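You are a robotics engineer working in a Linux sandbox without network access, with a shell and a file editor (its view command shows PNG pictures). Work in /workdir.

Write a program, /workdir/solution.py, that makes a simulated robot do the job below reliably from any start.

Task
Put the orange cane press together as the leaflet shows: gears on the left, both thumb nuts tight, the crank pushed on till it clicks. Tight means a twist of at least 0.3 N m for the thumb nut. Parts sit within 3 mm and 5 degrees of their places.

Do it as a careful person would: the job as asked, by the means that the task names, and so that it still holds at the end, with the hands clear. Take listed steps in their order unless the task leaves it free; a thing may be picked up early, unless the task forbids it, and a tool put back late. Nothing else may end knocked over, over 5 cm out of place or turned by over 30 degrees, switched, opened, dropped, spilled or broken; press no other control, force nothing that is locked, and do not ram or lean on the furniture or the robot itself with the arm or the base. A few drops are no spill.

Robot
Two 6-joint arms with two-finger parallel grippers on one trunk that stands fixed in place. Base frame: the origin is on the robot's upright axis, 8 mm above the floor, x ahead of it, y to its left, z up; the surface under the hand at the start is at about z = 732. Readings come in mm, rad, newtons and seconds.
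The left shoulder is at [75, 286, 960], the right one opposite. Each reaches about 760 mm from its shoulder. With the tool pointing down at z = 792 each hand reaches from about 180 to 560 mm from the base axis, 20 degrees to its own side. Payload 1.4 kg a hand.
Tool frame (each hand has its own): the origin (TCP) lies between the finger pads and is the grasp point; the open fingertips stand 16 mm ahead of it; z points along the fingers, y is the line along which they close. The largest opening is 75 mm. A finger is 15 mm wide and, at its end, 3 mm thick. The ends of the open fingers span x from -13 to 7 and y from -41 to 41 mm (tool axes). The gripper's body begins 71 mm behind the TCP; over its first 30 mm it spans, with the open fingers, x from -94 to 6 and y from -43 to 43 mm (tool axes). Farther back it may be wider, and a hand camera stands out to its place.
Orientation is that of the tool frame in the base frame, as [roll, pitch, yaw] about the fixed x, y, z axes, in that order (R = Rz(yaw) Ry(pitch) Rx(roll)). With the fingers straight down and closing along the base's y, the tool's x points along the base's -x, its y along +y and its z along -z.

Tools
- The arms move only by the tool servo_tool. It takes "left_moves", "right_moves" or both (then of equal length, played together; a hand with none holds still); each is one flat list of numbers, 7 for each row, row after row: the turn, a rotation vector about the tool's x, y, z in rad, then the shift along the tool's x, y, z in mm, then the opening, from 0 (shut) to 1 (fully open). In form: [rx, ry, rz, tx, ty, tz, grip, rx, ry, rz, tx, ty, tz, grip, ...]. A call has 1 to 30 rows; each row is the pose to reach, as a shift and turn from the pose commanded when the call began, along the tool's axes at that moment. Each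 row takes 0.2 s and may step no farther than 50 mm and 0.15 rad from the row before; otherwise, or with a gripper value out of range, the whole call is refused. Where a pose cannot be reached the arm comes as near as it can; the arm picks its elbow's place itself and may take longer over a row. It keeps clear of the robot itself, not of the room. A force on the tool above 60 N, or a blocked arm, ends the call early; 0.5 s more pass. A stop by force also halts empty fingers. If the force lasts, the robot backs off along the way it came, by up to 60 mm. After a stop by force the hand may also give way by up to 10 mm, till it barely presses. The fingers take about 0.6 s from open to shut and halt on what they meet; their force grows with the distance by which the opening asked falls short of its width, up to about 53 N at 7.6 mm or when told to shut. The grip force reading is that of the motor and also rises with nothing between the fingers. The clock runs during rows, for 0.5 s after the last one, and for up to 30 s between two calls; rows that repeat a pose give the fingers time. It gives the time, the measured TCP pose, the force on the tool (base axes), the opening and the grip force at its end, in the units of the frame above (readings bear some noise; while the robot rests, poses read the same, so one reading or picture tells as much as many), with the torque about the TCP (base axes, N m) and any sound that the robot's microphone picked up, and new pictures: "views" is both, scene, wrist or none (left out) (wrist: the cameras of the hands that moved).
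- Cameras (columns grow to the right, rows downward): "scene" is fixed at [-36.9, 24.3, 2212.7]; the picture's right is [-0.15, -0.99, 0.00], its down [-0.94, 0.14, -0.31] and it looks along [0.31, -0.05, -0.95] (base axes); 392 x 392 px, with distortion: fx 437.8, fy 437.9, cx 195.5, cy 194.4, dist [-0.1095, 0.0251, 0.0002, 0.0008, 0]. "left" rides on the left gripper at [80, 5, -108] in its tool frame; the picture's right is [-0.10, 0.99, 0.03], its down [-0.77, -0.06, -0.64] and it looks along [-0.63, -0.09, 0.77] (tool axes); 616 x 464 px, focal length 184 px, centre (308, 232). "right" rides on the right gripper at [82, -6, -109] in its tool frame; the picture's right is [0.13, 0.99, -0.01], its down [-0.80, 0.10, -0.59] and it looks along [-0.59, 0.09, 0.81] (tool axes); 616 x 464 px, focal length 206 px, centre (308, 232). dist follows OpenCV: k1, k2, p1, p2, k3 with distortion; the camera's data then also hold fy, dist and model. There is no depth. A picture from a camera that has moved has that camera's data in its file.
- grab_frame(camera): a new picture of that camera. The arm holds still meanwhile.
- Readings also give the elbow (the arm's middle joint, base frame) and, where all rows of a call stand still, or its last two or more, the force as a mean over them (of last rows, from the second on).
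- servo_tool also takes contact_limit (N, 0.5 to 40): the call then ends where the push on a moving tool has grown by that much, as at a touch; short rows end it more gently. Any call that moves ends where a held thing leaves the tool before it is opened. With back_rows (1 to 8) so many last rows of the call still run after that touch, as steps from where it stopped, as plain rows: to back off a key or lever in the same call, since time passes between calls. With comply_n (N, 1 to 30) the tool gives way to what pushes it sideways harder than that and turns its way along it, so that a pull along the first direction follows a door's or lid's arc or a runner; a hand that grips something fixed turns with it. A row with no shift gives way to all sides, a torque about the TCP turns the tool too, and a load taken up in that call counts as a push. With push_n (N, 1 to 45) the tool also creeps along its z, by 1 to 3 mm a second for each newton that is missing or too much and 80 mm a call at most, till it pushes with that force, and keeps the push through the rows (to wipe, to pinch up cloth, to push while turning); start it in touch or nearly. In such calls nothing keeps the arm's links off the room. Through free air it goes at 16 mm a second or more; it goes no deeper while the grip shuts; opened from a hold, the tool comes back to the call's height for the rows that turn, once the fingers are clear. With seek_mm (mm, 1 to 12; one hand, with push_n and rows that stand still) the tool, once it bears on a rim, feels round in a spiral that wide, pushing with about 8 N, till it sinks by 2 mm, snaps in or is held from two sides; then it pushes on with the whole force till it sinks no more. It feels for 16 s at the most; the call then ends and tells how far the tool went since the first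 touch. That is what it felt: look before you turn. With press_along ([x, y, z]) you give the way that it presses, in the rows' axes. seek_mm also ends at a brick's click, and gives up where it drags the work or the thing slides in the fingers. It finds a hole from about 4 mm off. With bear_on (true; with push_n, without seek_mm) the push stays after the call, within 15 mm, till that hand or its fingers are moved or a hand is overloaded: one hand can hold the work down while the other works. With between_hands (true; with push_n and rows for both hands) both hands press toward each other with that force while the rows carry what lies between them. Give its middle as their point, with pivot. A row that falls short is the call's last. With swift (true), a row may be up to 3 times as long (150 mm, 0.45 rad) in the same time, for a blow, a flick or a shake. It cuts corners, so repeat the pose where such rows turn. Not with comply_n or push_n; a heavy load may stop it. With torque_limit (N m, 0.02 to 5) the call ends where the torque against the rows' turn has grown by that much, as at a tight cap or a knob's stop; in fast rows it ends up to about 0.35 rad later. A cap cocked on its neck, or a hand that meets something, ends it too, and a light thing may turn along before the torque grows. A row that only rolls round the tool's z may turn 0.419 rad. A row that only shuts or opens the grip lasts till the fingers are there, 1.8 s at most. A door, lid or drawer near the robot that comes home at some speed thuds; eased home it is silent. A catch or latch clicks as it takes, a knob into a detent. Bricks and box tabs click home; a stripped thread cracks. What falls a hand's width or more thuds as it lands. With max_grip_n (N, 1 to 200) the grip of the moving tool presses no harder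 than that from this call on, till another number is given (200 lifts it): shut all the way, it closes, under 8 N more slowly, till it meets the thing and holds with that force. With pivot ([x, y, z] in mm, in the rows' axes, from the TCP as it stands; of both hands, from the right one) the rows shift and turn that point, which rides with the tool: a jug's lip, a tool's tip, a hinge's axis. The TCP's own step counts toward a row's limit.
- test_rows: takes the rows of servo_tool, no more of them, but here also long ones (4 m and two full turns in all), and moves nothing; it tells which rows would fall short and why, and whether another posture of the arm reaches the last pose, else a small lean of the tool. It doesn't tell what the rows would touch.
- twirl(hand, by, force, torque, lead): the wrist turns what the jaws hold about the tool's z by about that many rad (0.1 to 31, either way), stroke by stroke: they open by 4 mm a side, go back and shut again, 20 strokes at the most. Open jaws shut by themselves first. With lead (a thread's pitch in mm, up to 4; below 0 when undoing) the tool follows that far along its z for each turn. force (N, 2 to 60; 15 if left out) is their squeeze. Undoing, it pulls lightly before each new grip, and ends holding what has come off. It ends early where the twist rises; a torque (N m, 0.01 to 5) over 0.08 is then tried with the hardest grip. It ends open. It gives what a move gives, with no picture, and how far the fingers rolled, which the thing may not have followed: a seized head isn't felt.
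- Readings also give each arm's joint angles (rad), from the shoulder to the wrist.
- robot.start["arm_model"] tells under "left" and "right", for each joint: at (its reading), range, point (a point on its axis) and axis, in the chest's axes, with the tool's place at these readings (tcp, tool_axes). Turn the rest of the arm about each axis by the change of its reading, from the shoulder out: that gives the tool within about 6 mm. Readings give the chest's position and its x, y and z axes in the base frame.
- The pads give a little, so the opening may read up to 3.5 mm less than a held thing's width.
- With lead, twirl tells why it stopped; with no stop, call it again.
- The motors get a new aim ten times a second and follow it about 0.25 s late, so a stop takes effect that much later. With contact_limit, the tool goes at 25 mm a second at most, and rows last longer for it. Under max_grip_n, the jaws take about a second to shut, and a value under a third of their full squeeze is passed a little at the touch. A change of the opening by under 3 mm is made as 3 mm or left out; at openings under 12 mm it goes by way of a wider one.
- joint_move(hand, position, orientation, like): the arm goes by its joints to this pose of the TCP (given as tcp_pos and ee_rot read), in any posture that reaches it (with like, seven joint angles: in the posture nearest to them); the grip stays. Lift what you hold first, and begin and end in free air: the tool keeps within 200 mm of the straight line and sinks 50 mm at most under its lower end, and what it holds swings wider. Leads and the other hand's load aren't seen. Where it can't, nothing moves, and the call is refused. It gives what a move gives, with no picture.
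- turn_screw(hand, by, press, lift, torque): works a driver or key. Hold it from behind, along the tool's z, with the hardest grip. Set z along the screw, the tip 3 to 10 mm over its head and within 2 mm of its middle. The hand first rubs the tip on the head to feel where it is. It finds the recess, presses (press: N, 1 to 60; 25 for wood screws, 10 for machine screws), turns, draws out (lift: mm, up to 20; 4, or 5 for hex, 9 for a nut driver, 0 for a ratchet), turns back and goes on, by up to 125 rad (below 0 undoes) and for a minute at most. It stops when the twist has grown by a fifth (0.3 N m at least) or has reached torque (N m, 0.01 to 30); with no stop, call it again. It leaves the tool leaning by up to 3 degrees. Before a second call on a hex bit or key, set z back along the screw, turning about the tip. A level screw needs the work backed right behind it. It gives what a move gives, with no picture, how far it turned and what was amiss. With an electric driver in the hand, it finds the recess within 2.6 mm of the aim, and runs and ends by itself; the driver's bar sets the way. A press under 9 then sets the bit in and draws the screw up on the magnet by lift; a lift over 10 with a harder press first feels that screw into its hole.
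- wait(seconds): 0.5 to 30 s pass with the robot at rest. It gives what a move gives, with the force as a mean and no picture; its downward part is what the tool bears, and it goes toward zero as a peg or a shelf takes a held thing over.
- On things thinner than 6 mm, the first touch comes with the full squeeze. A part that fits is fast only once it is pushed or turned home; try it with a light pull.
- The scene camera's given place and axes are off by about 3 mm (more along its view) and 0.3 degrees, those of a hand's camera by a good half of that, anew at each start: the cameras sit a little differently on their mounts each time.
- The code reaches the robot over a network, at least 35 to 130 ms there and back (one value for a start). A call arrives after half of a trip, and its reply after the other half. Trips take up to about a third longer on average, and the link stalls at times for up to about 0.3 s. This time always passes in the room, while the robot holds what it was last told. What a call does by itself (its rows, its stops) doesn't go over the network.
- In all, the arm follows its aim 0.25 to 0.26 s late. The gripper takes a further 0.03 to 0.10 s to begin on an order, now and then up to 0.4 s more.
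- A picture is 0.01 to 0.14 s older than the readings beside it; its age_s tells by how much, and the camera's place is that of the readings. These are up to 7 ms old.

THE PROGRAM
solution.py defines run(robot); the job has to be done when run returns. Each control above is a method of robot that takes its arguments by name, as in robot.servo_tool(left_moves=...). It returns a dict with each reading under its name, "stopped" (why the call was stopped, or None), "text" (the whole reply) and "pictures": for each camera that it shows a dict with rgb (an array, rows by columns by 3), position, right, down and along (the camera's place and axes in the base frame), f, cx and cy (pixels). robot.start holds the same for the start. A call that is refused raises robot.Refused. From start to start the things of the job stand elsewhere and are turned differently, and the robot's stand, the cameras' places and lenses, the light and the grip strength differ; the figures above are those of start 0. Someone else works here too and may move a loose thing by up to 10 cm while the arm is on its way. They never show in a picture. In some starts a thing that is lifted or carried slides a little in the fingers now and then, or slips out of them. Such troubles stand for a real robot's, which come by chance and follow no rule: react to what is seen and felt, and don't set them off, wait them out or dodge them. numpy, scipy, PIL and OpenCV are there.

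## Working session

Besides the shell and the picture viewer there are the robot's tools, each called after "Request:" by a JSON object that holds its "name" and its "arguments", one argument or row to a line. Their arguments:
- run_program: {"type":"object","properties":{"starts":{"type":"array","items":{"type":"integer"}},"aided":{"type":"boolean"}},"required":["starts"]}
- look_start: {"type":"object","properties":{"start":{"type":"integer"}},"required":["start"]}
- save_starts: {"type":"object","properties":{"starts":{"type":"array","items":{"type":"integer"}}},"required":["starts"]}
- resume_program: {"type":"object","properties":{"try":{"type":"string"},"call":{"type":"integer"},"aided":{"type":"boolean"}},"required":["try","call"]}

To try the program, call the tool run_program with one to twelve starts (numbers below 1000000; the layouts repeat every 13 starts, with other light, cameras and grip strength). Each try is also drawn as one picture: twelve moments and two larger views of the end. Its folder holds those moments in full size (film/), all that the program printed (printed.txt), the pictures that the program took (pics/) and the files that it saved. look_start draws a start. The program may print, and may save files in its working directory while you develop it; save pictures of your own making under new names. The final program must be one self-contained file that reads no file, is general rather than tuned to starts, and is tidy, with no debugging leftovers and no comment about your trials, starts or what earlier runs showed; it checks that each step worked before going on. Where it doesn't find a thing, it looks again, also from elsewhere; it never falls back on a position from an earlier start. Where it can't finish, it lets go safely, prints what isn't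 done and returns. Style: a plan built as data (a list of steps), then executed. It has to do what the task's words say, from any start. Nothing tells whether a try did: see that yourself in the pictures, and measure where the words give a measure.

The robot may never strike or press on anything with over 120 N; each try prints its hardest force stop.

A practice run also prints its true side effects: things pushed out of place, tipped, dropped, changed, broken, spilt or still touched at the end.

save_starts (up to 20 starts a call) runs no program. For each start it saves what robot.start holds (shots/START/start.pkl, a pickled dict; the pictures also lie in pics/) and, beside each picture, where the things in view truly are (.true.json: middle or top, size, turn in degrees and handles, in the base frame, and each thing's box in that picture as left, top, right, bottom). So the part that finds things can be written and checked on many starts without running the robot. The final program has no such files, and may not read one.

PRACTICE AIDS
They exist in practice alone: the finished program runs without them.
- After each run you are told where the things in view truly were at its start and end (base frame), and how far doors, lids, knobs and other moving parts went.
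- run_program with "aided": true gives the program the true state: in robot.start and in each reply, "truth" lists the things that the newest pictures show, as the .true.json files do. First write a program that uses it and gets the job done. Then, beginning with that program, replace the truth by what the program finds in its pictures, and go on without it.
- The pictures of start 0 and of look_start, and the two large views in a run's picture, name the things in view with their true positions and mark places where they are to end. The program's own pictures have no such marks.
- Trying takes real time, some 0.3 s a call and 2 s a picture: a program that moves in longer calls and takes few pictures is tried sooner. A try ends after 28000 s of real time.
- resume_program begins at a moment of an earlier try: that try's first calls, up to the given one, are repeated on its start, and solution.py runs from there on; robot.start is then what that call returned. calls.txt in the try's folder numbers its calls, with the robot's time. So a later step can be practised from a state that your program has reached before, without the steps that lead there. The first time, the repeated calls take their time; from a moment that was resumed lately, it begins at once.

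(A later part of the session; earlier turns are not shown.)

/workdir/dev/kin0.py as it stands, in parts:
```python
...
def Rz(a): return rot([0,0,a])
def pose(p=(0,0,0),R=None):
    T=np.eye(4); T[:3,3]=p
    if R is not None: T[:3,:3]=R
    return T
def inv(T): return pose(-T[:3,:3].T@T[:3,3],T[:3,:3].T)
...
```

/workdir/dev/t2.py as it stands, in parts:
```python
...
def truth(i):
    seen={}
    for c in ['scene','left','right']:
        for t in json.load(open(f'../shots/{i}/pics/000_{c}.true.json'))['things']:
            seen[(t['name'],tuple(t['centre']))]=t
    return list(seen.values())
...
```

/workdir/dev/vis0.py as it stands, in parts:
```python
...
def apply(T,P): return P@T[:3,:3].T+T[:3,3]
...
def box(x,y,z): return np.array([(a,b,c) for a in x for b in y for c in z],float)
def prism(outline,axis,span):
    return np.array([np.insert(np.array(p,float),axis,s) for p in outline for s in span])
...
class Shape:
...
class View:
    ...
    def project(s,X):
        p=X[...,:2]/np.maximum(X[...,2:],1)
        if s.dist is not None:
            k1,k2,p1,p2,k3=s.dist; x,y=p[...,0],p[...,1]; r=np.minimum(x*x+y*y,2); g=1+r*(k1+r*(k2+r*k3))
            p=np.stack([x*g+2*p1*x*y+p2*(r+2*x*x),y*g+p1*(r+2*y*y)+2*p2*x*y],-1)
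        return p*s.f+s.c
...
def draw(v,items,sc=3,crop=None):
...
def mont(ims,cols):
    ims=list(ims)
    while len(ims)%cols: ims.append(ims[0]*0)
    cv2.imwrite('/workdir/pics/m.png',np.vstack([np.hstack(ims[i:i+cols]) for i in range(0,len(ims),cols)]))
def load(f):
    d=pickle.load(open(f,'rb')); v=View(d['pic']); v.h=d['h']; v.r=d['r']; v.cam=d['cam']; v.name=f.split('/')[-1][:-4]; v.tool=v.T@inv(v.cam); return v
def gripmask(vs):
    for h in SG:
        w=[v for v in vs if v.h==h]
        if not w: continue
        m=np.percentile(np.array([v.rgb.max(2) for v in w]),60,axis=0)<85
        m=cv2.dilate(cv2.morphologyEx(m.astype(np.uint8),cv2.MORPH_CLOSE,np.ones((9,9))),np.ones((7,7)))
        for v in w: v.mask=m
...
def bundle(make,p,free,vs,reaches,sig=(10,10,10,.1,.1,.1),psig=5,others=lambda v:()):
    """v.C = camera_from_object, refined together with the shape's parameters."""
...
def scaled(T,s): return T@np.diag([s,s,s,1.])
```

```bash
cd /workdir; cat dev/vis0.py; cat dev/fr1.py; cat dev/gr0.py; cat dev/cal0.py
```

```text
from kin0 import *
from scipy.spatial import ConvexHull
import glob
def apply(T,P): return P@T[:3,:3].T+T[:3,3]
def twist(x): return pose(x[:3],rot(x[3:6]))
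def box(x,y,z): return np.array([(a,b,c) for a in x for b in y for c in z],float)
def prism(outline,axis,span):
    return np.array([np.insert(np.array(p,float),axis,s) for p in outline for s in span])
def lathe(profile,axis,centre=(0,0),n=24):
    a=np.arange(n)*2*np.pi/n
    return np.vstack([prism(np.c_[np.cos(a),np.sin(a)]*r+centre,axis,[s]) for s,r in profile])
class Shape:
    def __init__(s,solids,step=2.5,rings=()):
        s.solids=solids; planes=[];E=[]
        for k,V in enumerate(solids):
            H=ConvexHull(V); eq=H.equations
            planes.append(eq[np.unique(eq.round(4),axis=0,return_index=True)[1]])
            for i,(tri,nb) in enumerate(zip(H.simplices,H.neighbors)):
                for c,j in enumerate(nb):
                    cs=eq[i,:3]@eq[j,:3]
                    if j<i or cs>0.9999: continue
                    a,b=V[np.delete(tri,c)]; L=np.linalg.norm(b-a); n=max(1,int(round(L/step)))
                    for t in (np.arange(n)+.5)/n: E.append([*(a+(b-a)*t),*((b-a)/n),*eq[i,:3],*eq[j,:3],cs<0.8,k])
        F=max(map(len,planes))
        s.planes=np.array([np.vstack([p,np.repeat(p[:1],F-len(p),0)]) for p in planes],np.float32)
        s.flat=np.vstack(planes).astype(np.float32); s.first=np.cumsum([0]+[len(p) for p in planes[:-1]])
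        E=np.array(E); P,N1,N2=E[:,:3],E[:,6:9],E[:,9:12]
        def unit(v): return v/np.maximum(np.linalg.norm(v,axis=1,keepdims=True),1e-9)
        c=(N1*N2).sum(1,keepdims=True); A1=unit(N1*c-N2); A2=unit(N2*c-N1)   # directions into face 1 / 2
        ins=lambda Q: s.depth(Q)<0
        cov1=ins(P+.15*N1+.3*A1); cov2=ins(P+.15*N2+.3*A2)
        ext1=ins(P-.02*N1-.3*A1); ext2=ins(P-.02*N2-.3*A2)
        out=ins(P+.2*unit(N1+N2))
        keep=~(cov1&cov2)&((cov1^cov2)&out|~(cov1|cov2|out|ext1|ext2)|(cov1&~cov2&~ext2)|(cov2&~cov1&~ext1))
        s.hollow=((cov1|cov2)&out)[keep]
        E=E[keep]
        for c,axis,r in rings:
            R=lathe([(c[axis],r)],axis,np.delete(c,axis),16); D=(np.roll(R,-1,0)-np.roll(R,1,0))/2; n=np.tile(np.eye(3)[axis],(16,1))
            E=np.vstack([E,np.c_[R,D,n,-n,np.ones(16),np.zeros(16)]]); s.hollow=np.r_[s.hollow,np.ones(16,bool)]
        s.P,s.D,s.N1,s.N2,s.sharp=E[:,:3],E[:,3:6],E[:,6:9],E[:,9:12],E[:,12]>0
    def depth(s,Q):
        return np.maximum.reduceat(Q.astype(np.float32)@s.flat[:,:3].T+s.flat[:,3],s.first,axis=1).min(1)
    def hides(s,eye,Q,grow=-0.1):
        a=(s.flat[:,:3]@eye+s.flat[:,3]-grow).astype(np.float32); b=(Q-eye).astype(np.float32)@s.flat[:,:3].T
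        b[np.abs(b)<1e-6]=1e-6
        t=-a/b
        t0=np.maximum.reduceat(np.where(b<0,t,0),s.first,axis=1); t1=np.minimum.reduceat(np.where(b>0,t,1),s.first,axis=1)
        return (np.maximum(t0,0)<np.minimum(t1,1)).any(1)
    def seen(s,eye):
        v=eye-s.P; f1=(v*s.N1).sum(1)>0; f2=(v*s.N2).sum(1)>0
        i=np.flatnonzero((f1^f2)|(s.sharp&f1))
        return i[~s.hides(eye,s.P[i])]
class View:
    def __init__(s,p):
        s.rgb=p['rgb']; s.f=np.array([p['f'],p.get('fy',p['f'])]); s.c=np.array([p['cx'],p['cy']])-0.5; s.dist=p.get('dist')
        s.T=pose(p['position'],np.array([p['right'],p['down'],p['along']]).T)
        u,_,vt=np.linalg.svd(s.T[:3,:3]); s.T[:3,:3]=u@vt
        im=np.sqrt(s.rgb.astype(np.float32)+8)*16
        im=cv2.GaussianBlur(cv2.resize(im,None,fx=2,fy=2,interpolation=cv2.INTER_CUBIC),(0,0),1.0)
        gx=cv2.Sobel(im,-1,1,0,scale=.25);gy=cv2.Sobel(im,-1,0,1,scale=.25)
        s.J=np.dstack([(gx*gx).mean(2)-(gy*gy).mean(2),2*(gx*gy).mean(2)])
        s.mask=np.zeros(s.rgb.shape[:2],np.uint8)
    def project(s,X):
        p=X[...,:2]/np.maximum(X[...,2:],1)
        if s.dist is not None:
            k1,k2,p1,p2,k3=s.dist; x,y=p[...,0],p[...,1]; r=np.minimum(x*x+y*y,2); g=1+r*(k1+r*(k2+r*k3))
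            p=np.stack([x*g+2*p1*x*y+p2*(r+2*x*x),y*g+p1*(r+2*y*y)+2*p2*x*y],-1)
        return p*s.f+s.c
    def free(s,uv):
        h,w=s.mask.shape; i=np.round(uv).astype(int)
        return (i[:,0]>1)&(i[:,0]<w-2)&(i[:,1]>1)&(i[:,1]<h-2)&(s.mask[np.clip(i[:,1],0,h-1),np.clip(i[:,0],0,w-1)]==0)
    def edges(s,uv,n,reach):
        o=np.arange(-reach-.5,reach+.51,.5)
        Q=((uv[:,None]+o[:,None]*n[:,None])*2+.5).astype(np.float32)
        J=cv2.remap(s.J,Q,None,cv2.INTER_LINEAR)
        e=np.sqrt(np.maximum(J[...,0]*(n[:,:1]**2-n[:,1:]**2)+J[...,1]*2*n[:,:1]*n[:,1:],0))
        l,m,r=e[:,:-2],e[:,1:-1],e[:,2:]
        sc=np.where((m>=l)&(m>r),np.sqrt(m)*np.exp(-(o[1:-1]/reach)**2),0); k=sc.argmax(1); i=np.arange(len(uv))
        l,m,r=l[i,k],m[i,k],r[i,k]
        return o[1:-1][k]+.25*(l-r)/np.minimum(l-2*m+r,-1e-6)*(sc[i,k]>0), m*(sc[i,k]>0)
def match(v,shape,C,reach,others=()):
    eye=np.linalg.inv(C)[:3,3]; i=shape.seen(eye); X=apply(C,shape.P[i]); uv=v.project(X)
    good=(X[:,2]>10)&v.free(uv)
    for sh,Co in others:
        Ci=np.linalg.inv(Co); good&=~sh.hides(Ci[:3,3],apply(Ci,X),0.5)
    i,X,uv=i[good],X[good],uv[good]
    if len(i)==0: return i,uv,uv,np.zeros(0),np.zeros(0)
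    t=v.project(X+shape.D[i]@C[:3,:3].T)-uv; L=np.linalg.norm(t,axis=1)+1e-9; n=np.c_[-t[:,1],t[:,0]]/L[:,None]
    d,m=v.edges(uv,n,reach)
    return i,uv,n,d,np.minimum(L,6)/3*m**2/(m**2+25)
def draw(v,items,sc=3,crop=None):
    im=cv2.resize((255*(v.rgb[...,::-1]/255.)**0.75).astype(np.uint8),None,fx=sc,fy=sc,interpolation=cv2.INTER_CUBIC); al=[]
    for sh,C in items:
        i=sh.seen(np.linalg.inv(C)[:3,3]); X=apply(C,sh.P[i]); uv=v.project(X); uv=uv[(X[:,2]>10)&v.free(uv)]; al.append(uv)
        for p in uv: cv2.circle(im,tuple(np.round(((p+.5)*sc-.5)*16).astype(int)),10,(255,255,0),-1,cv2.LINE_AA,4)
    al=np.vstack(al)
    if crop and len(al):
        c=(al.min(0)+al.max(0))/2; r=max((al.max(0)-al.min(0)).max()/2+10,25)
        im=cv2.getRectSubPix(im,(int(2*r*sc),)*2,tuple(map(float,c*sc))); 
    if crop: im=cv2.resize(im,(crop,crop),interpolation=cv2.INTER_AREA)
    return np.ascontiguousarray(im[::-1,::-1]) if v.dist is None else im
def mont(ims,cols):
    ims=list(ims)
    while len(ims)%cols: ims.append(ims[0]*0)
    cv2.imwrite('/workdir/pics/m.png',np.vstack([np.hstack(ims[i:i+cols]) for i in range(0,len(ims),cols)]))
def load(f):
    d=pickle.load(open(f,'rb')); v=View(d['pic']); v.h=d['h']; v.r=d['r']; v.cam=d['cam']; v.name=f.split('/')[-1][:-4]; v.tool=v.T@inv(v.cam); return v
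def gripmask(vs):
    for h in SG:
        w=[v for v in vs if v.h==h]
        if not w: continue
        m=np.percentile(np.array([v.rgb.max(2) for v in w]),60,axis=0)<85
        m=cv2.dilate(cv2.morphologyEx(m.astype(np.uint8),cv2.MORPH_CLOSE,np.ones((9,9))),np.ones((7,7)))
        for v in w: v.mask=m
from scipy.spatial import cKDTree
def dshape(make,p,free):
    S=make(**p); out=[]
    key=lambda S: np.c_[S.P,3*(S.N1+S.N2)]
    for k in free:
        S2=make(**{**p,k:p[k]+0.05}); j=cKDTree(key(S2)).query(key(S))[1]; d=(S2.P[j]-S.P)/0.05
        t=S.D/np.linalg.norm(S.D,axis=1,keepdims=True); d-=t*(d*t).sum(1,keepdims=True); d[np.linalg.norm(d,axis=1)>3]=0; out.append(d)
    return S,out
def bundle(make,p,free,vs,reaches,sig=(10,10,10,.1,.1,.1),psig=5,others=lambda v:()):
    """v.C = camera_from_object, refined together with the shape's parameters."""
    for v in vs:
        if not hasattr(v,'x'): v.x=np.zeros(6); v.C0=v.C
    for reach in reaches:
        S,dP=dshape(make,p,free); n=len(free); N=n+6*len(vs); H=np.zeros((N,N)); g=np.zeros(N); tot=[]
        for j,v in enumerate(vs):
            i,uv,nr,d,w=match(v,S,v.C,reach,others(v))
            Js=[(v.project(apply(v.C,S.P[i]+.01*D[i]))-uv)/.01 for D in dP]+[(v.project(apply(v.C0@twist(v.x+e*1e-4),S.P[i]))-uv)/1e-4 for e in np.eye(6)]
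            J=np.array([(a*nr).sum(1) for a in Js]).T; w=w/(1+(d/(reach*.3))**2)/(.15*reach+.2)**2
            ix=np.r_[np.arange(n),n+6*j+np.arange(6)]; H[np.ix_(ix,ix)]+=J.T@(J*w[:,None]); g[ix]+=J.T@(w*d); v.rms=np.sqrt((w*d*d).sum()/(w.sum()+1e-9)); v.n=len(i)
            H[ix[n:],ix[n:]]+=1/np.array(sig)**2; g[ix[n:]]-=v.x/np.array(sig)**2
        H[range(n),range(n)]+=1/psig**2
        dx=np.linalg.solve(H,g)
        for a,k in enumerate(free): p[k]+=float(np.clip(dx[a],-1,1))
        for j,v in enumerate(vs): v.x=v.x+dx[n+6*j:n+6*j+6]; v.C=v.C0@twist(v.x)
    print({k:round(p[k],2) for k in free},'rms',np.mean([v.rms for v in vs]).round(3))
    return make(**p)
def scaled(T,s): return T@np.diag([s,s,s,1.])
from vis0 import *
def frame(bx,by,bh,yo,yi,xi,xo,top,slot,xf,zf,sx,sh,sr,cx,cz,r0,r1,ry,rh,tx,ty,tr,th):
    S=[box((-bx,bx),(-by,by),(0,bh))]
    for b in(-1,1):
        Y=(b*yi,b*yo)
        S.append(prism([(-xf,bh),(xf,bh),(xo,slot),(-xo,slot)],1,Y))
        for a in (-1,1):
            S.append(prism([(a*xi,slot),(a*xo,slot),(a*xo,top),(a*(xi+cx),top),(a*xi,top-cz)],1,Y))
        S.append(lathe([(top,sr),(sh,sr)],2,(-b*sx,b*(yi+yo)/2),12))
        S.append(box((b*r0,b*r1),(-ry,ry),(bh,rh)))
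    return Shape(S,3)
if __name__=='__main__':
    p=dict(bx=71,by=100,bh=10,yo=65.5,yi=50.5,xi=14.5,xo=41.5,top=146,slot=44,xf=53.5,zf=44,sx=29,sh=172,sr=4,cx=1.5,cz=3,r0=57,r1=62,ry=24,rh=14,tx=58,ty=87,tr=7,th=14)
    vs=[load(f) for f in sorted(glob.glob('../runs/009_start43/f*.pkl'))]; gripmask(vs)
    F=scaled(pose([355.6,59.4,740],Rz(-.012)),0.945)
    for v in vs: v.C=inv(v.T)@F
    bundle(frame,p,[],vs,[14,14,12,12,10,10,8,8,6,6,4,4,3,3],sig=(5,5,5,.04,.04,.04))
    S=bundle(frame,p,'bx bh yo yi xi xo top slot xf sx sh sr cx r0 r1 ry rh'.split(),vs,[3,3,3,2,2,2,1.5,1.5,1.5])
    for v in vs:
        E=inv(v.tool)@F@np.linalg.inv(v.C)@inv(v.cam); print(v.name,v.h,v.n,round(v.rms,2),E[:3,3],np.degrees(rvec(E[:3,:3])),np.degrees(ik(v.h,v.tool)).round())
    mont([draw(v,[(S,v.C)],3,470) for v in vs[::3]+[vs[14]]],4)
    pickle.dump([(v.h,v.tool,v.cam,v.C,v.rms,v.n) for v in vs],open('fr1.pkl','wb'))
from vis0 import *
def gripper(w,xt0,xt1,zt,xf,zb,tb,xk,zk,tk,zm,tm,tt,xm):
    S=[box((-84,-4),(-43,43),(-84,-71)),lathe([(-84,29),(-190,29)],2,(-44,0),16),box((-94,-70),(-16,16),(-104,-71)),
       box((72,106),(-20,12),(-134,-100)),box((-20,80),(-5,5),(-122,-112))]
    for s in(-1,1):
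        P=lambda L:np.array([(x,s*(w/2+y),z) for x,y,z in L],float)
        S.append(P([(xt0,0,zt),(xt1,0,zt),(xt0,tt,zt),(xt1,tt,zt),(xf,0,zm),(xf,tm,zm),(xm,0,zm),(xm,tm,zm)]))
        S.append(P([(xf,0,zm),(xf,tm,zm),(xm,0,zm),(xm,tm,zm),(xf,0,zb),(xf,tb,zb),(xk,0,zk),(xk,tm+(tb-tm)*(zk-zm)/(zb-zm),zk),(xk,0,zb),(xk,tb,zb)]))
        S.append(P([(xk,0,zk),(xk,tk,zk),(xk,0,zb),(xk,tb,zb),(-92,8,zb+3),(-92,tb,zb+3),(-92,8,zb),(-92,tb,zb)]))
        S.append(P([(x,y,z) for x in(-92,-4) for y in (0,tb) for z in (zb,-71)]))
    return Shape(S,2)
if __name__=='__main__':
    p=dict(xt0=-3,xt1=4,zt=16,xf=6,zb=-58,tb=20,xk=-50,zk=-36,tk=14,zm=-12,tm=8,tt=2,xm=-26)
    r='../runs/011_start43/'
    ims=[]
    for k in ['p14','p12','o00','o02']:
        v=load(r+k+'.pkl'); ims.append(draw(v,[(gripper(v.r[v.h+'_gripper_width'],**p),inv(v.cam))],3)[150:850,400:1400][::1,::1])
    for k in ['g00','g09']:
        v=load(r+k+'.pkl'); v.C=inv(v.T)@rpose(v.r,'right'); 
        p['w']=75; S=bundle(gripper,p,[],[v],[14,14,12,10,8,8,6,6,4,4,3,3,2]); del p['w']
        ims.append(np.pad(draw(v,[(S,v.C)],4,700),((0,0),(0,300),(0,0))))
    mont(ims,2)
from vis0 import *
from scipy.optimize import least_squares
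D=pickle.load(open('fr1.pkl','rb'))
good=[i for i in range(33) if i not in (20,22,24,25,26,27)]
D=[D[i] for i in good]
def grav(q):
    a=q[1]; b=q[1]+q[2]-np.pi/2; c=b+q[3]; k=np.sin(q[4])
    t4=0.08*np.cos(c)*(0.074+0.06*k)/0.08*10*1.0
    t3=t4+(0.245*np.cos(b)+0.06*np.sin(b))*18
    t2=t3+0.264*np.sin(a)*32
    return np.array([0,t2,t3,t4,0,0])/8
def res(x,use):
    F=scaled(pose(x[:3],Rz(x[3])),x[4]); o=[]
    for h,T,cam,C,rms,n in D:
        y=x[5:].reshape(2,-1)[int(h=='right')]*use; q=ik(h,T)
        Tt=fk(h,q+y[:6]+y[12:18]*grav(q))@twist(y[6:12])
        M=F@np.linalg.inv(C); M[:3,:3]/=np.linalg.norm(M[:3,0])
        E=inv(Tt)@M@inv(cam); o+=[*E[:3,3]/1,*np.degrees(rvec(E[:3,:3]))/.25]
    return np.r_[o,(x[5:].reshape(2,-1)/([.03]*6+[3]*3+[.05]*3+[.03]*6)).ravel()]
for name,use in [('offs',[1]*6+[0]*12),('mount',[0]*6+[1]*6+[0]*6),('offs+tr',[1]*9+[0]*9),('offs+mount',[1]*12+[0]*6),('all',[1]*18)]:
    s=least_squares(res,np.r_[355.6,59.4,740,0,.945,np.zeros(36)],args=(np.array(use),),x_scale='jac')
    r=s.fun[:-36].reshape(-1,6)*[1,1,1,.25,.25,.25]
    print(name,s.x[:4],s.x[4].round(4),r[:19].std(0),r[19:].std(0)); print(s.x[5:].reshape(2,-1)*([57.3]*6+[1]*3+[57.3]*9))
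print(r)
```

```bash
cd /workdir; cat dev/t2.py dev/mont.py; ls runs/008_start43 | tr '\n' ' '; python3 -c "
import json
d=json.load(open('shots/43/pics/000_scene.true.json'))
for t in (d if isinstance(d,list) else d.get('things',d)): print(t)
"
```

```text
from kin0 import *
import json
def truth(i):
    seen={}
    for c in ['scene','left','right']:
        for t in json.load(open(f'../shots/{i}/pics/000_{c}.true.json'))['things']:
            seen[(t['name'],tuple(t['centre']))]=t
    return list(seen.values())
def proj(p,X):
    R=np.array([p['right'],p['down'],p['along']]); Y=(X-p['position'])@R.T
    x=Y[...,0]/Y[...,2];y=Y[...,1]/Y[...,2]
    k1,k2,p1,p2,k3=p.get('dist',np.zeros(5)); r=x*x+y*y; g=1+k1*r+k2*r*r
    return np.stack([(x*g+2*p1*x*y+p2*(r+2*x*x))*p['f']+p['cx'],(y*g+p1*(r+2*y*y)+2*p2*x*y)*p.get('fy',p['f'])+p['cy']],-1)
if __name__=='__main__':
  ims=[]
  for i in range(13):
    s=pickle.load(open(f'../shots/{i}/start.pkl','rb')); p=s['pictures']['scene']; T=truth(i)
    z=min(t['foot_top_z'][0] for t in T)
    X,Y=np.meshgrid(np.arange(900,100,-2.),np.arange(600,-600,-2.),indexing='ij')
    uv=proj(p,np.stack([X,Y,X*0+z],-1)).astype(np.float32)
    im=cv2.remap(p['rgb'][...,::-1],uv[...,0],uv[...,1],cv2.INTER_CUBIC).copy()
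    for x in range(200,900,100): cv2.putText(im,'-'+str(x),(0,(900-x)//2+4),0,0.4,(0,255,255))
    for y in range(-500,600,100): cv2.putText(im,'|'+str(y),((600-y)//2,395),0,0.4,(0,255,255))
    for yy in (300,-300):
        for r in (490,670): cv2.circle(im,((600-yy)//2,(900-60)//2),r//2,(255,0,0),1)
    cv2.putText(im,str(i),(550,30),0,1,(0,0,255),2)
    ims.append(im)
  ims+= [ims[0]*0]*2
  cv2.imwrite('../pics/m.png',np.vstack([np.hstack(ims[i*3:i*3+3]) for i in range(5)]))
import sys,cv2,numpy as np
# usage: mont.py cols scale [crop x0,y0,x1,y1|-] files...   (hand pictures are turned upright)
cols=int(sys.argv[1]);sc=float(sys.argv[2]);crop=sys.argv[3];ims=[]
for f in sys.argv[4:]:
    im=cv2.imread(f)
    if f.endswith(('left.png','right.png')): im=im[::-1,::-1]
    if crop!='-':
        x0,y0,x1,y1=map(int,crop.split(','));im=im[y0:y1,x0:x1]
    im=cv2.resize(im,None,fx=sc,fy=sc,interpolation=cv2.INTER_CUBIC if sc>1 else cv2.INTER_AREA)
    if ims and im.shape!=ims[0].shape: im=cv2.resize(im,ims[0].shape[1::-1])
    cv2.putText(im,f.split('/')[-1][:-4],(2,12),0,0.45,(0,255,255));ims.append(im)
while len(ims)%cols: ims.append(ims[0]*0)
cv2.imwrite('/workdir/pics/m.png',np.vstack([np.hstack(ims[i:i+cols]) for i in range(0,len(ims),cols)]))
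black0.pkl black0_left.png black1.pkl black1_left.png black2.pkl black2_left.png black3.pkl black3_left.png black4.pkl black4_left.png black5.pkl black5_left.png black6.pkl black6_left.png black7.pkl black7_left.png black8.pkl black8_left.png blueend0.pkl blueend0_right.png blueend1.pkl blueend1_right.png blueend2.pkl blueend2_right.png blueend3.pkl blueend3_right.png blueend4.pkl blueend4_right.png blueend5.pkl blueend5_right.png blueend6.pkl blueend6_right.png blueend7.pkl blueend7_right.png blueend8.pkl blueend8_right.png brass0.pkl brass0_left.png brass1.pkl brass1_left.png brass2.pkl brass2_left.png brass3.pkl brass3_left.png brass4.pkl brass4_left.png calls.txt crank0.pkl crank0_right.png crank1.pkl crank1_right.png crank2.pkl crank2_right.png crank3.pkl crank3_right.png crank4.pkl crank4_right.png crank5.pkl crank5_right.png crank6.pkl crank6_right.png crank7.pkl crank7_right.png film film.png gear0.pkl gear0_right.png gear1.pkl gear1_right.png gear2.pkl gear2_right.png gear3.pkl gear3_right.png gear4.pkl gear4_right.png gear5.pkl gear5_right.png green0.pkl green0_right.png green1.pkl green1_right.png green2.pkl green2_right.png green3.pkl green3_right.png green4.pkl green4_right.png green5.pkl green5_right.png green6.pkl green6_right.png green7.pkl green7_right.png green8.pkl green8_right.png pan0.pkl pan0_left.png pan1.pkl pan1_left.png pan2.pkl pan2_left.png pan3.pkl pan3_left.png pan4.pkl pan4_left.png pan5.pkl pan5_left.png pan6.pkl pan6_left.png pan7.pkl pan7_left.png pics plate0.pkl plate0_left.png plate1.pkl plate1_left.png plate2.pkl plate2_left.png plate3.pkl plate3_left.png printed.txt solution.py white0.pkl white0_left.png white1.pkl white1_left.png white2.pkl white2_left.png white3.pkl white3_left.png white4.pkl white4_left.png white5.pkl white5_left.png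 white6.pkl white6_left.png {'name': 'juice pan', 'centre': [250.0, 247.0, 751.0], 'size': [88.0, 103.0, 23.0], 'yaw': -103.0, 'tilt': 0, 'foot_top_z': [740.0, 762.0], 'box': [119, 175, 151, 205]}
{'name': 'brass bearing', 'centre': [562.0, 362.0, 750.0], 'size': [24.0, 38.0, 21.0], 'yaw': -164.0, 'tilt': 0, 'foot_top_z': [740.0, 760.0], 'box': [180, 126, 190, 136]}
{'name': 'brass bearing', 'centre': [245.0, -30.0, 750.0], 'size': [24.0, 38.0, 21.0], 'yaw': 150.0, 'tilt': 0, 'foot_top_z': [740.0, 760.0], 'box': [170, 243, 178, 255]}
{'name': 'white bearing', 'centre': [459.0, 44.0, 762.0], 'size': [24.0, 38.0, 44.0], 'yaw': -64.0, 'tilt': 0, 'foot_top_z': [740.0, 783.0], 'box': [205, 193, 215, 208]}
{'name': 'white bearing', 'centre': [475.0, 311.0, 762.0], 'size': [24.0, 38.0, 44.0], 'yaw': 11.0, 'tilt': 0, 'foot_top_z': [740.0, 783.0], 'box': [172, 142, 180, 155]}
{'name': 'black bearing', 'centre': [370.0, 389.0, 756.0], 'size': [24.0, 38.0, 32.0], 'yaw': -112.0, 'tilt': 0, 'foot_top_z': [740.0, 772.0]}
{'name': 'black bearing', 'centre': [437.0, 242.0, 756.0], 'size': [24.0, 38.0, 32.0], 'yaw': -43.0, 'tilt': 0, 'foot_top_z': [740.0, 772.0], 'box': [172, 160, 180, 173]}
{'name': 'green gear roller', 'centre': [361.0, -184.0, 771.0], 'size': [47.0, 48.0, 150.0], 'yaw': -90.0, 'tilt': 90, 'foot_top_z': [748.0, 795.0], 'box': [205, 247, 241, 277]}
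{'name': 'blue gear roller', 'centre': [432.0, -172.0, 771.0], 'size': [48.0, 47.0, 175.0], 'yaw': -104.0, 'tilt': 90, 'foot_top_z': [747.0, 795.0], 'box': [216, 231, 257, 261]}
{'name': 'top plate', 'centre': [588.0, 159.0, 754.0], 'size': [141.0, 81.0, 28.0], 'yaw': -86.0, 'tilt': 0, 'foot_top_z': [740.0, 768.0], 'box': [200, 146, 238, 182]}
{'name': 'thumb nut', 'centre': [233.0, 161.0, 748.0], 'size': [28.0, 28.0, 16.0], 'yaw': -133.0, 'tilt': 0, 'foot_top_z': [740.0, 756.0], 'box': [140, 206, 147, 214]}
{'name': 'thumb nut', 'centre': [215.0, 37.0, 748.0], 'size': [28.0, 28.0, 16.0], 'yaw': -88.0, 'tilt': 0, 'foot_top_z': [740.0, 756.0], 'box': [153, 235, 161, 243]}
{'name': 'press crank', 'centre': [226.0, -142.0, 751.0], 'size': [94.0, 23.0, 87.0], 'yaw': -178.0, 'tilt': 90, 'foot_top_z': [740.0, 763.0], 'box': [173, 260, 195, 296]}
{'name': 'roller rest', 'centre': [396.0, -178.0, 749.0], 'size': [87.0, 135.0, 17.0], 'yaw': -70.0, 'tilt': 0, 'foot_top_z': [740.0, 757.0], 'box': [212, 237, 253, 280]}
{'name': 'press leaflet', 'centre': [684.0, -200.0, 873.0], 'size': [420.0, 193.0, 265.0], 'yaw': -85.0, 'tilt': 0, 'foot_top_z': [740.0, 1005.0], 'box': [240, 135, 390, 280]}
```

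```bash
cd /workdir/dev; cat > be0.py <<'EOF'
from vis0 import *
import sys
# part frame: y along roller axis, x across, z up, origin at bottom centre
def bearing(H,W,T,G,C,r,up,dn):
    S=[]
    n=4; a=np.linspace(0,np.pi/2,n+1)
    for sx in(-1,1):
        S.append(box((sx*r,sx*C),(-T,T),(0,H)))
        for sy in(-1,1): S.append(box((sx*C,sx*W),(sy*G,sy*T),(0,H)))
        for k in range(n):
            x0,x1=sx*r*np.sin(a[k]),sx*r*np.sin(a[k+1]); h0,h1=r*np.cos(a[k]),r*np.cos(a[k+1])
            S.append(prism([(x0,dn*h0),(x1,dn*h1),(x0,H-up*h0),(x1,H-up*h1)],1,(-T,T)))
    return Shape(S,1.5)
if __name__=='__main__':
  al=[load(f) for f in sorted(glob.glob('../runs/008_start43/*.pkl'))]; gripmask(al); ims=[]
  for name,P,yaw,H,up,dn in [('brass',(562,362),-164,22,1,0),('white',(475,311),11,46.2,1,1),('black',(437,242),-43,33.8,0,1)]:
    p=dict(H=H,W=20,T=12.6,G=8.3,C=14,r=6.3,up=up,dn=dn)
    vs=[v for v in al if v.name.startswith(name)]
    F=scaled(pose([*P,740],Rz(np.radians(yaw+90))),0.941)
    for v in vs: v.C=inv(v.T)@F
    bundle(bearing,p,[],vs,[12,12,10,10,8,8,6,6,4,4,3,3],sig=(5,5,5,.03,.03,.03))
    S=bundle(bearing,p,'T G C r'.split(),vs,[3,3,3,2,2,2,1.5,1.5,1.5],sig=(5,5,5,.03,.03,.03))
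    print([round(v.rms,2) for v in vs])
    ims+=[draw(v,[(S,v.C)],8,300) for v in vs]
  mont(ims,6)
EOF
time python3 be0.py
```

```text
{} rms 0.524
{'T': 12.43, 'G': 8.68, 'C': 13.99, 'r': 6.33} rms 0.301
[np.float64(0.46), np.float64(0.25), np.float64(0.29), np.float64(0.27), np.float64(0.23)]
{} rms 0.498
{'T': 12.56, 'G': 8.61, 'C': 14.0, 'r': 6.5} rms 0.277
[np.float64(0.24), np.float64(0.45), np.float64(0.19), np.float64(0.32), np.float64(0.29), np.float64(0.22), np.float64(0.22)]
{} rms 0.362
{'T': 12.41, 'G': 9.1, 'C': 14.11, 'r': 6.37} rms 0.21
[np.float64(0.27), np.float64(0.28), np.float64(0.25), np.float64(0.21), np.float64(0.2), np.float64(0.16), np.float64(0.52), np.float64(0.0), np.float64(0.0)]
real	0m12.751s
user	0m13.567s
sys	0m0.878s
```

View /workdir/pics/m.png

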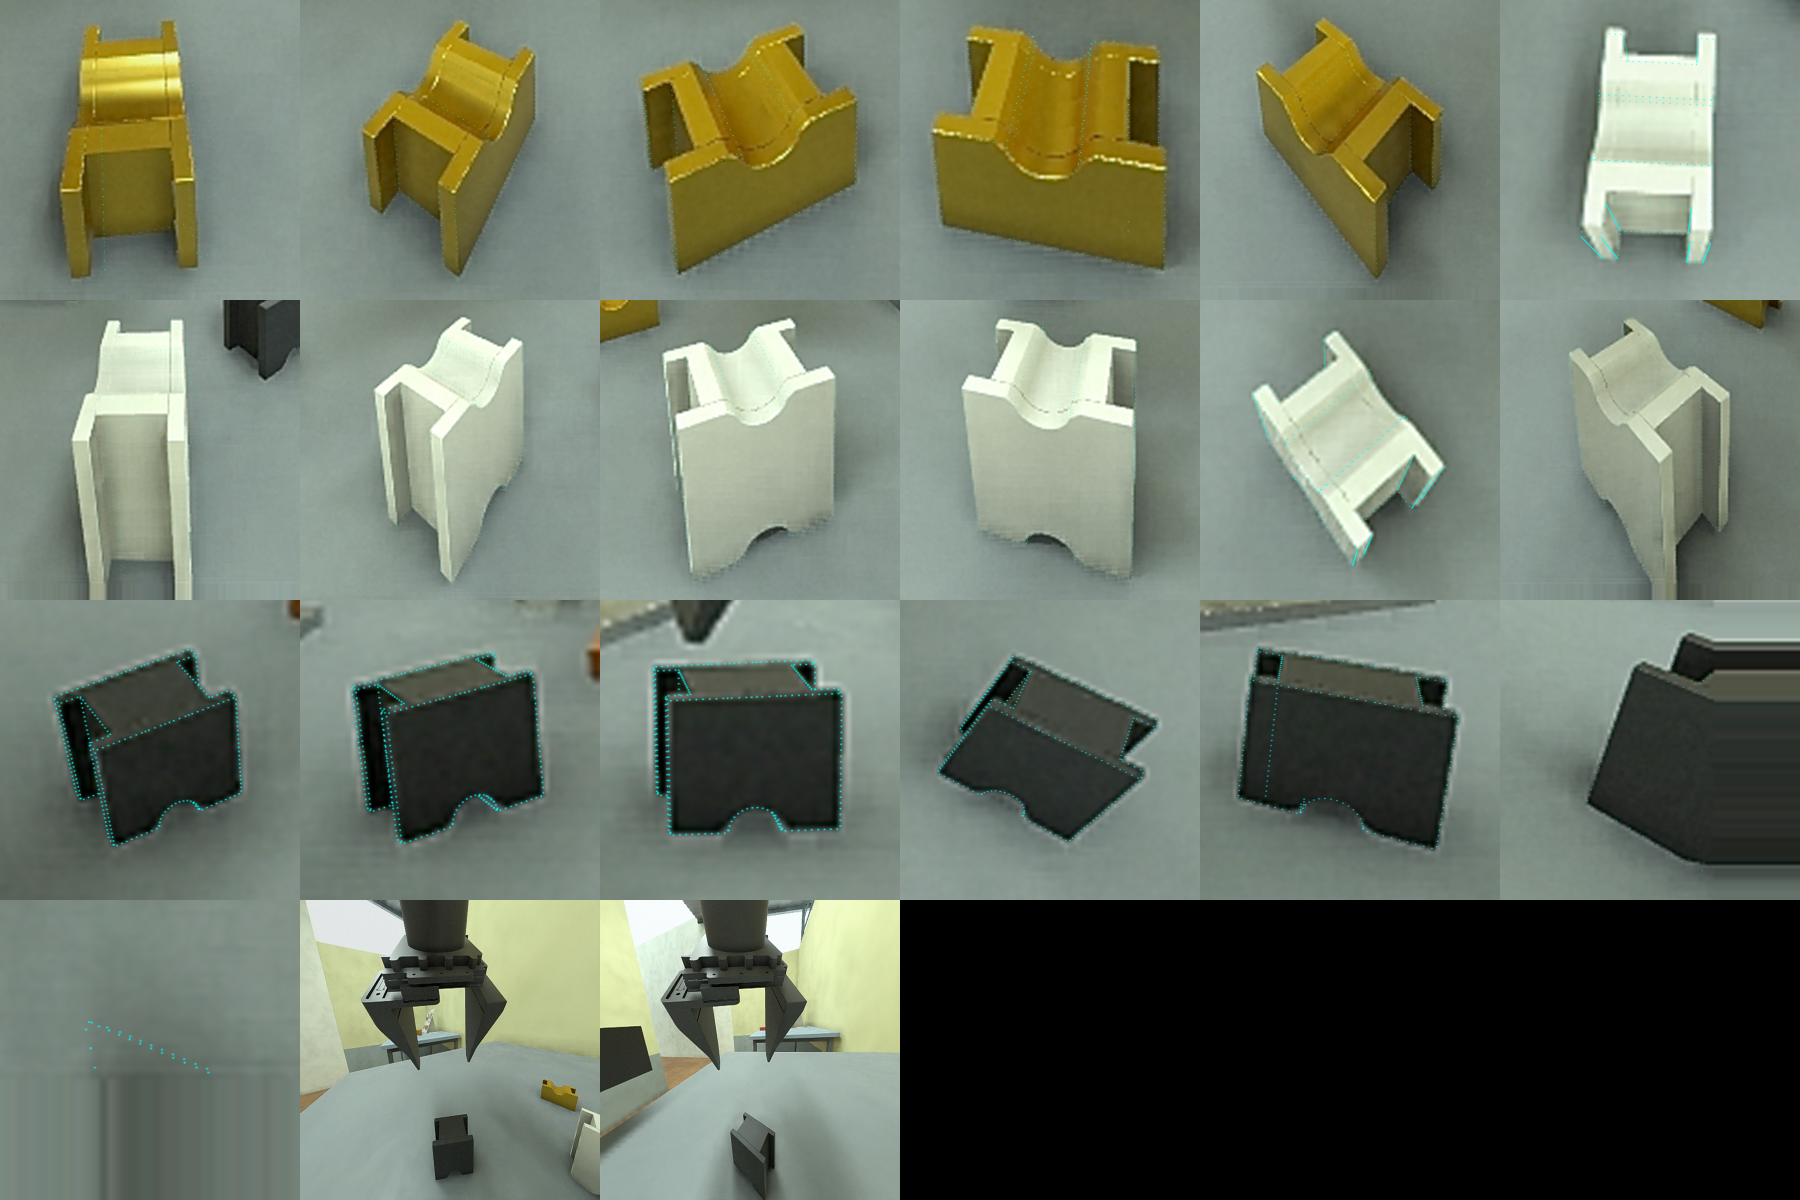

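```bash
cd /workdir/dev; cat > crop0.py <<'EOF'
from vis0 import *
import sys
ims=[]
for name,P,R,ks in [('crank',(226,-142,751),70,[0,1,2,3,4,5,6,7]),('green',(361,-184,771),90,[0,2,4,6]),('blueend',(410,-240,771),50,[0,3,5,7]),('gear',(380,-125,771),50,[0,2,4,6])]:
    for k in ks:
        v=load(f'../runs/008_start43/{name}{k}.pkl'); X=apply(inv(v.T),np.array([P],float)); uv=v.project(X)[0]; r=int(R*v.f[0]/X[0,2])
        im=cv2.getRectSubPix(v.rgb[...,::-1].copy(),(2*r,2*r),tuple(map(float,uv))); im=cv2.resize(im,(360,360),interpolation=cv2.INTER_CUBIC)[::-1,::-1].copy(); cv2.putText(im,name+str(k),(2,12),0,.5,(0,255,255)); ims.append(im)
mont(ims,5)
EOF
python3 crop0.py
```

```text
Traceback (most recent call last):
  File "/workdir/dev/crop0.py", line 6, in <module>
    v=load(f'../runs/008_start43/{name}{k}.pkl'); X=apply(inv(v.T),np.array([P],float)); uv=v.project(X)[0]; r=int(R*v.f[0]/X[0,2])
  File "/workdir/dev/vis0.py", line 107, in load
    d=pickle.load(open(f,'rb')); v=View(d['pic']); v.h=d['h']; v.r=d['r']; v.cam=d['cam']; v.name=f.split('/')[-1][:-4]; v.tool=v.T@inv(v.cam); return v
                  ~~~~^^^^^^^^
FileNotFoundError: [Errno 2] No such file or directory: '../runs/008_start43/gear6.pkl'
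```

View /workdir/pics/m.png

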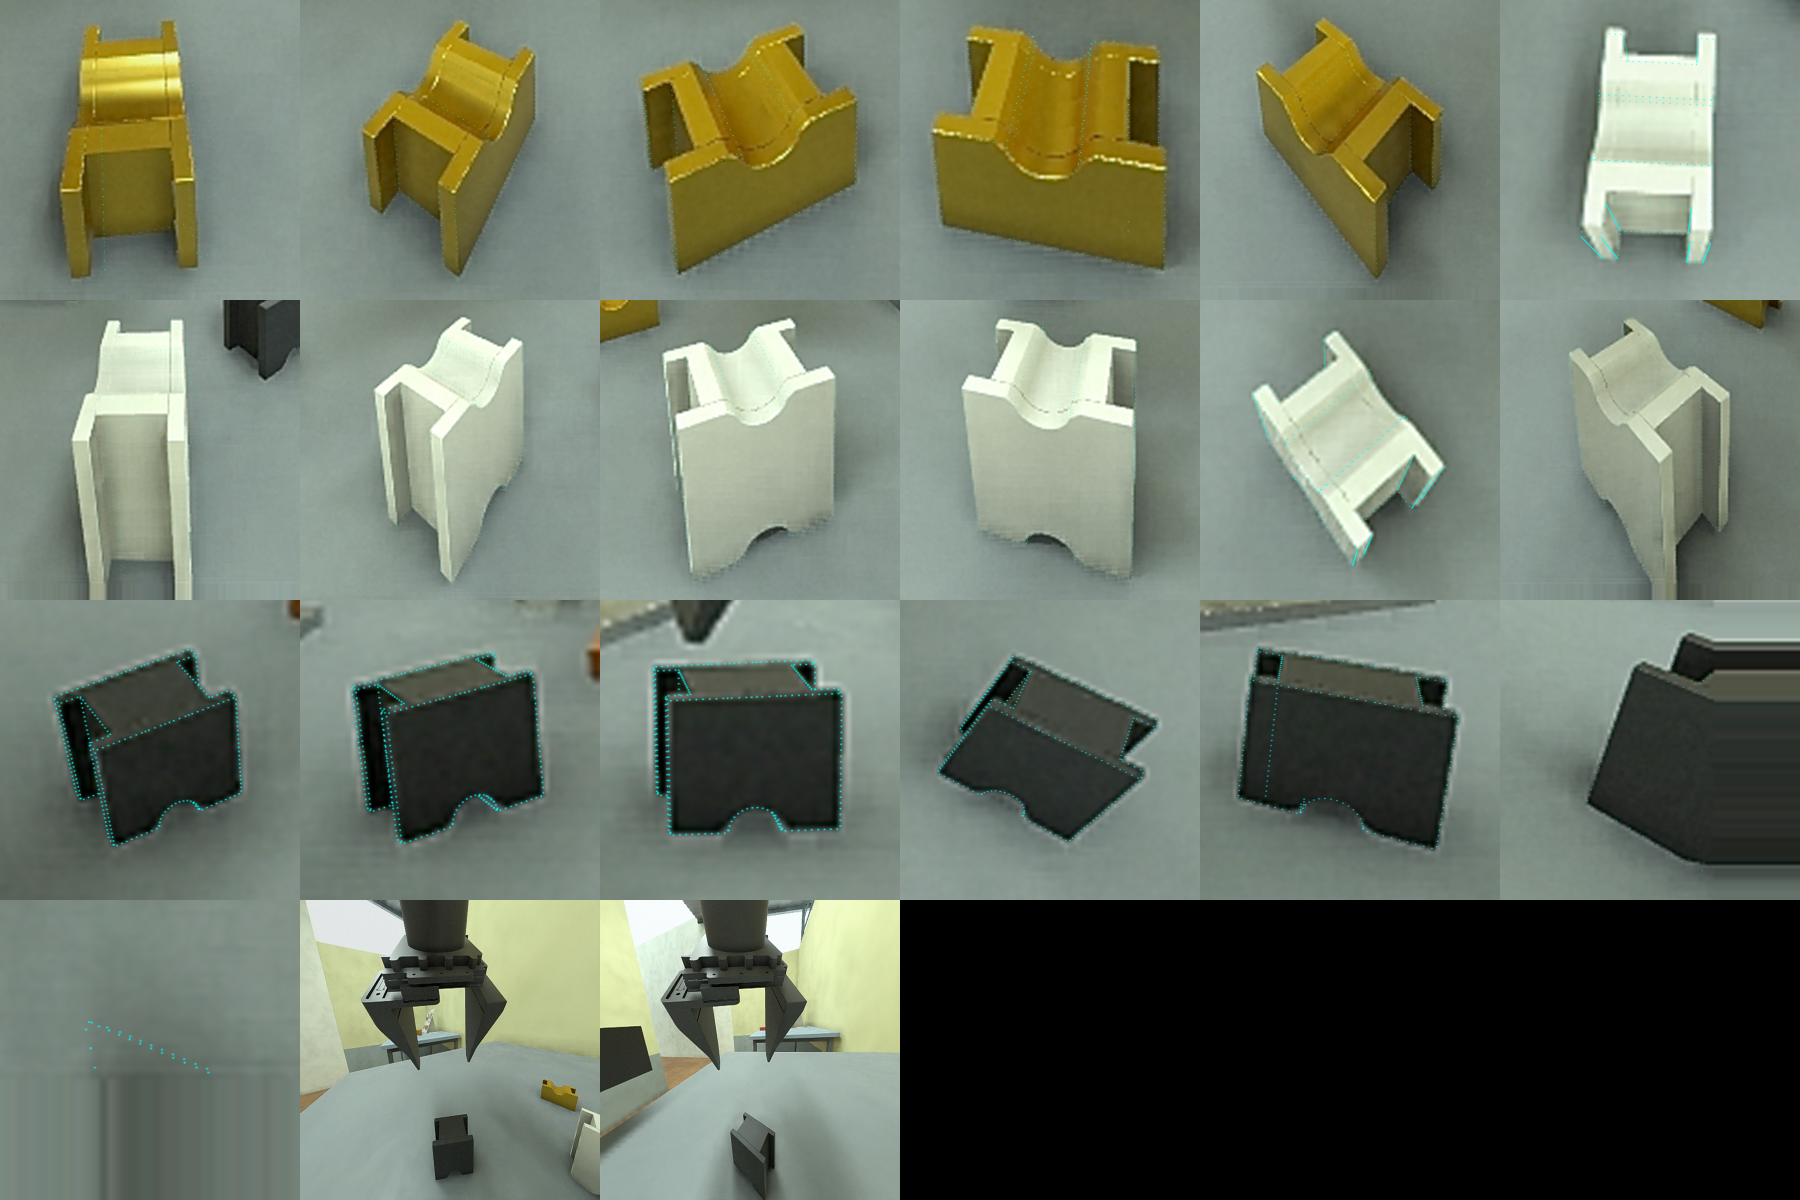

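```bash
cd /workdir/dev; sed -i "s/50,\[0,2,4,6\])\]/50,[0,2,4,5])]/" crop0.py; python3 crop0.py && echo ok
```

```text
ok
```

View /workdir/pics/m.png

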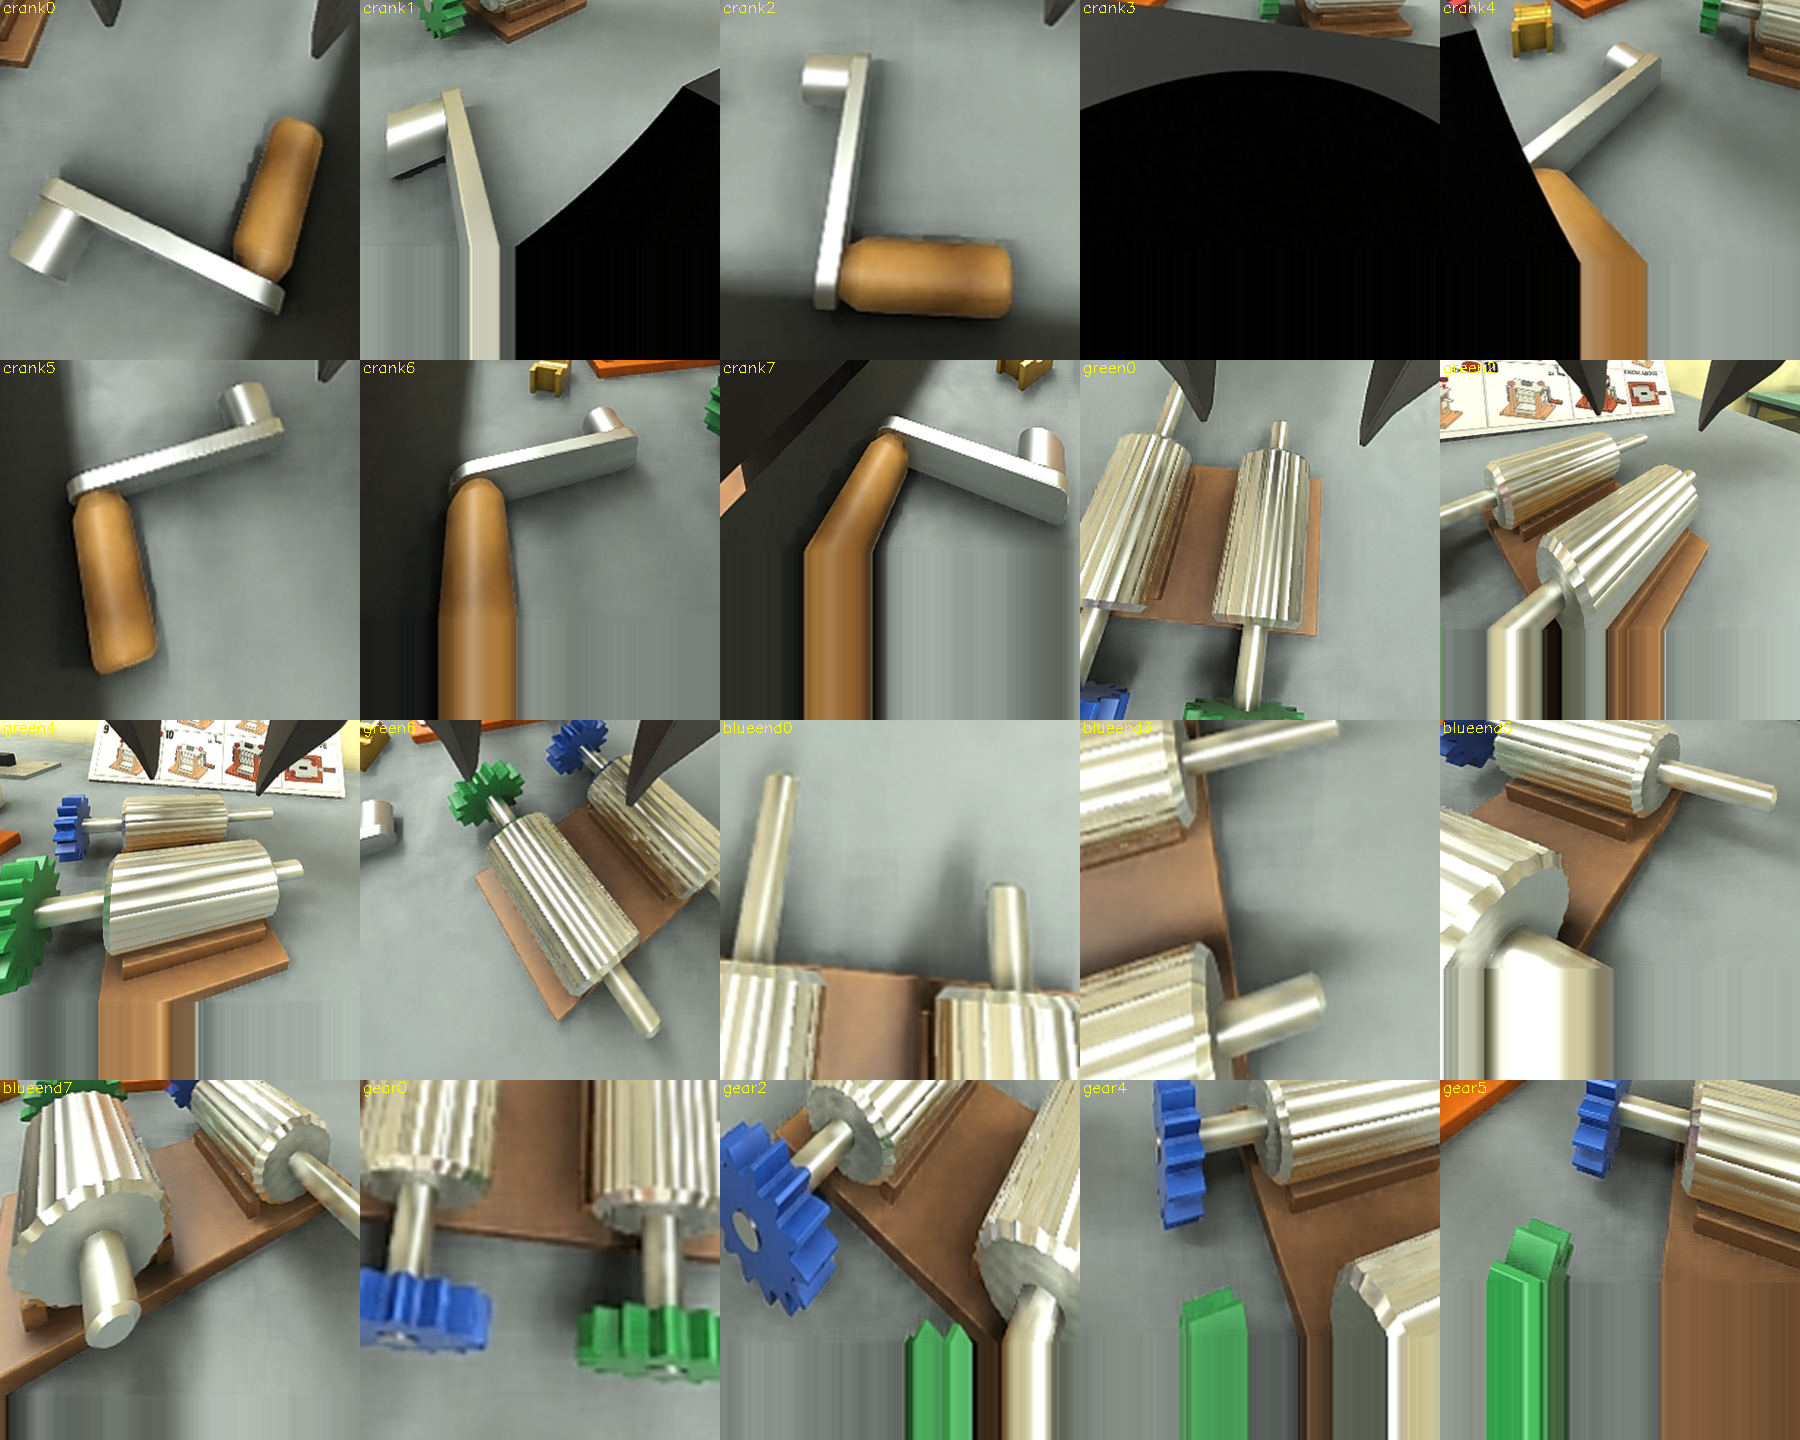

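```bash
cd /workdir/dev; python3 -c "
from t2 import *
import collections
print(collections.Counter(t['name'] for i in range(13) for t in truth(i)))
"; python3 t2.py
```

```text
Counter({'brass bearing': 26, 'white bearing': 26, 'black bearing': 26, 'thumb nut': 26, 'juice pan': 13, 'green gear roller': 13, 'blue gear roller': 13, 'top plate': 13, 'press crank': 13, 'roller rest': 10, 'press leaflet': 7})
```

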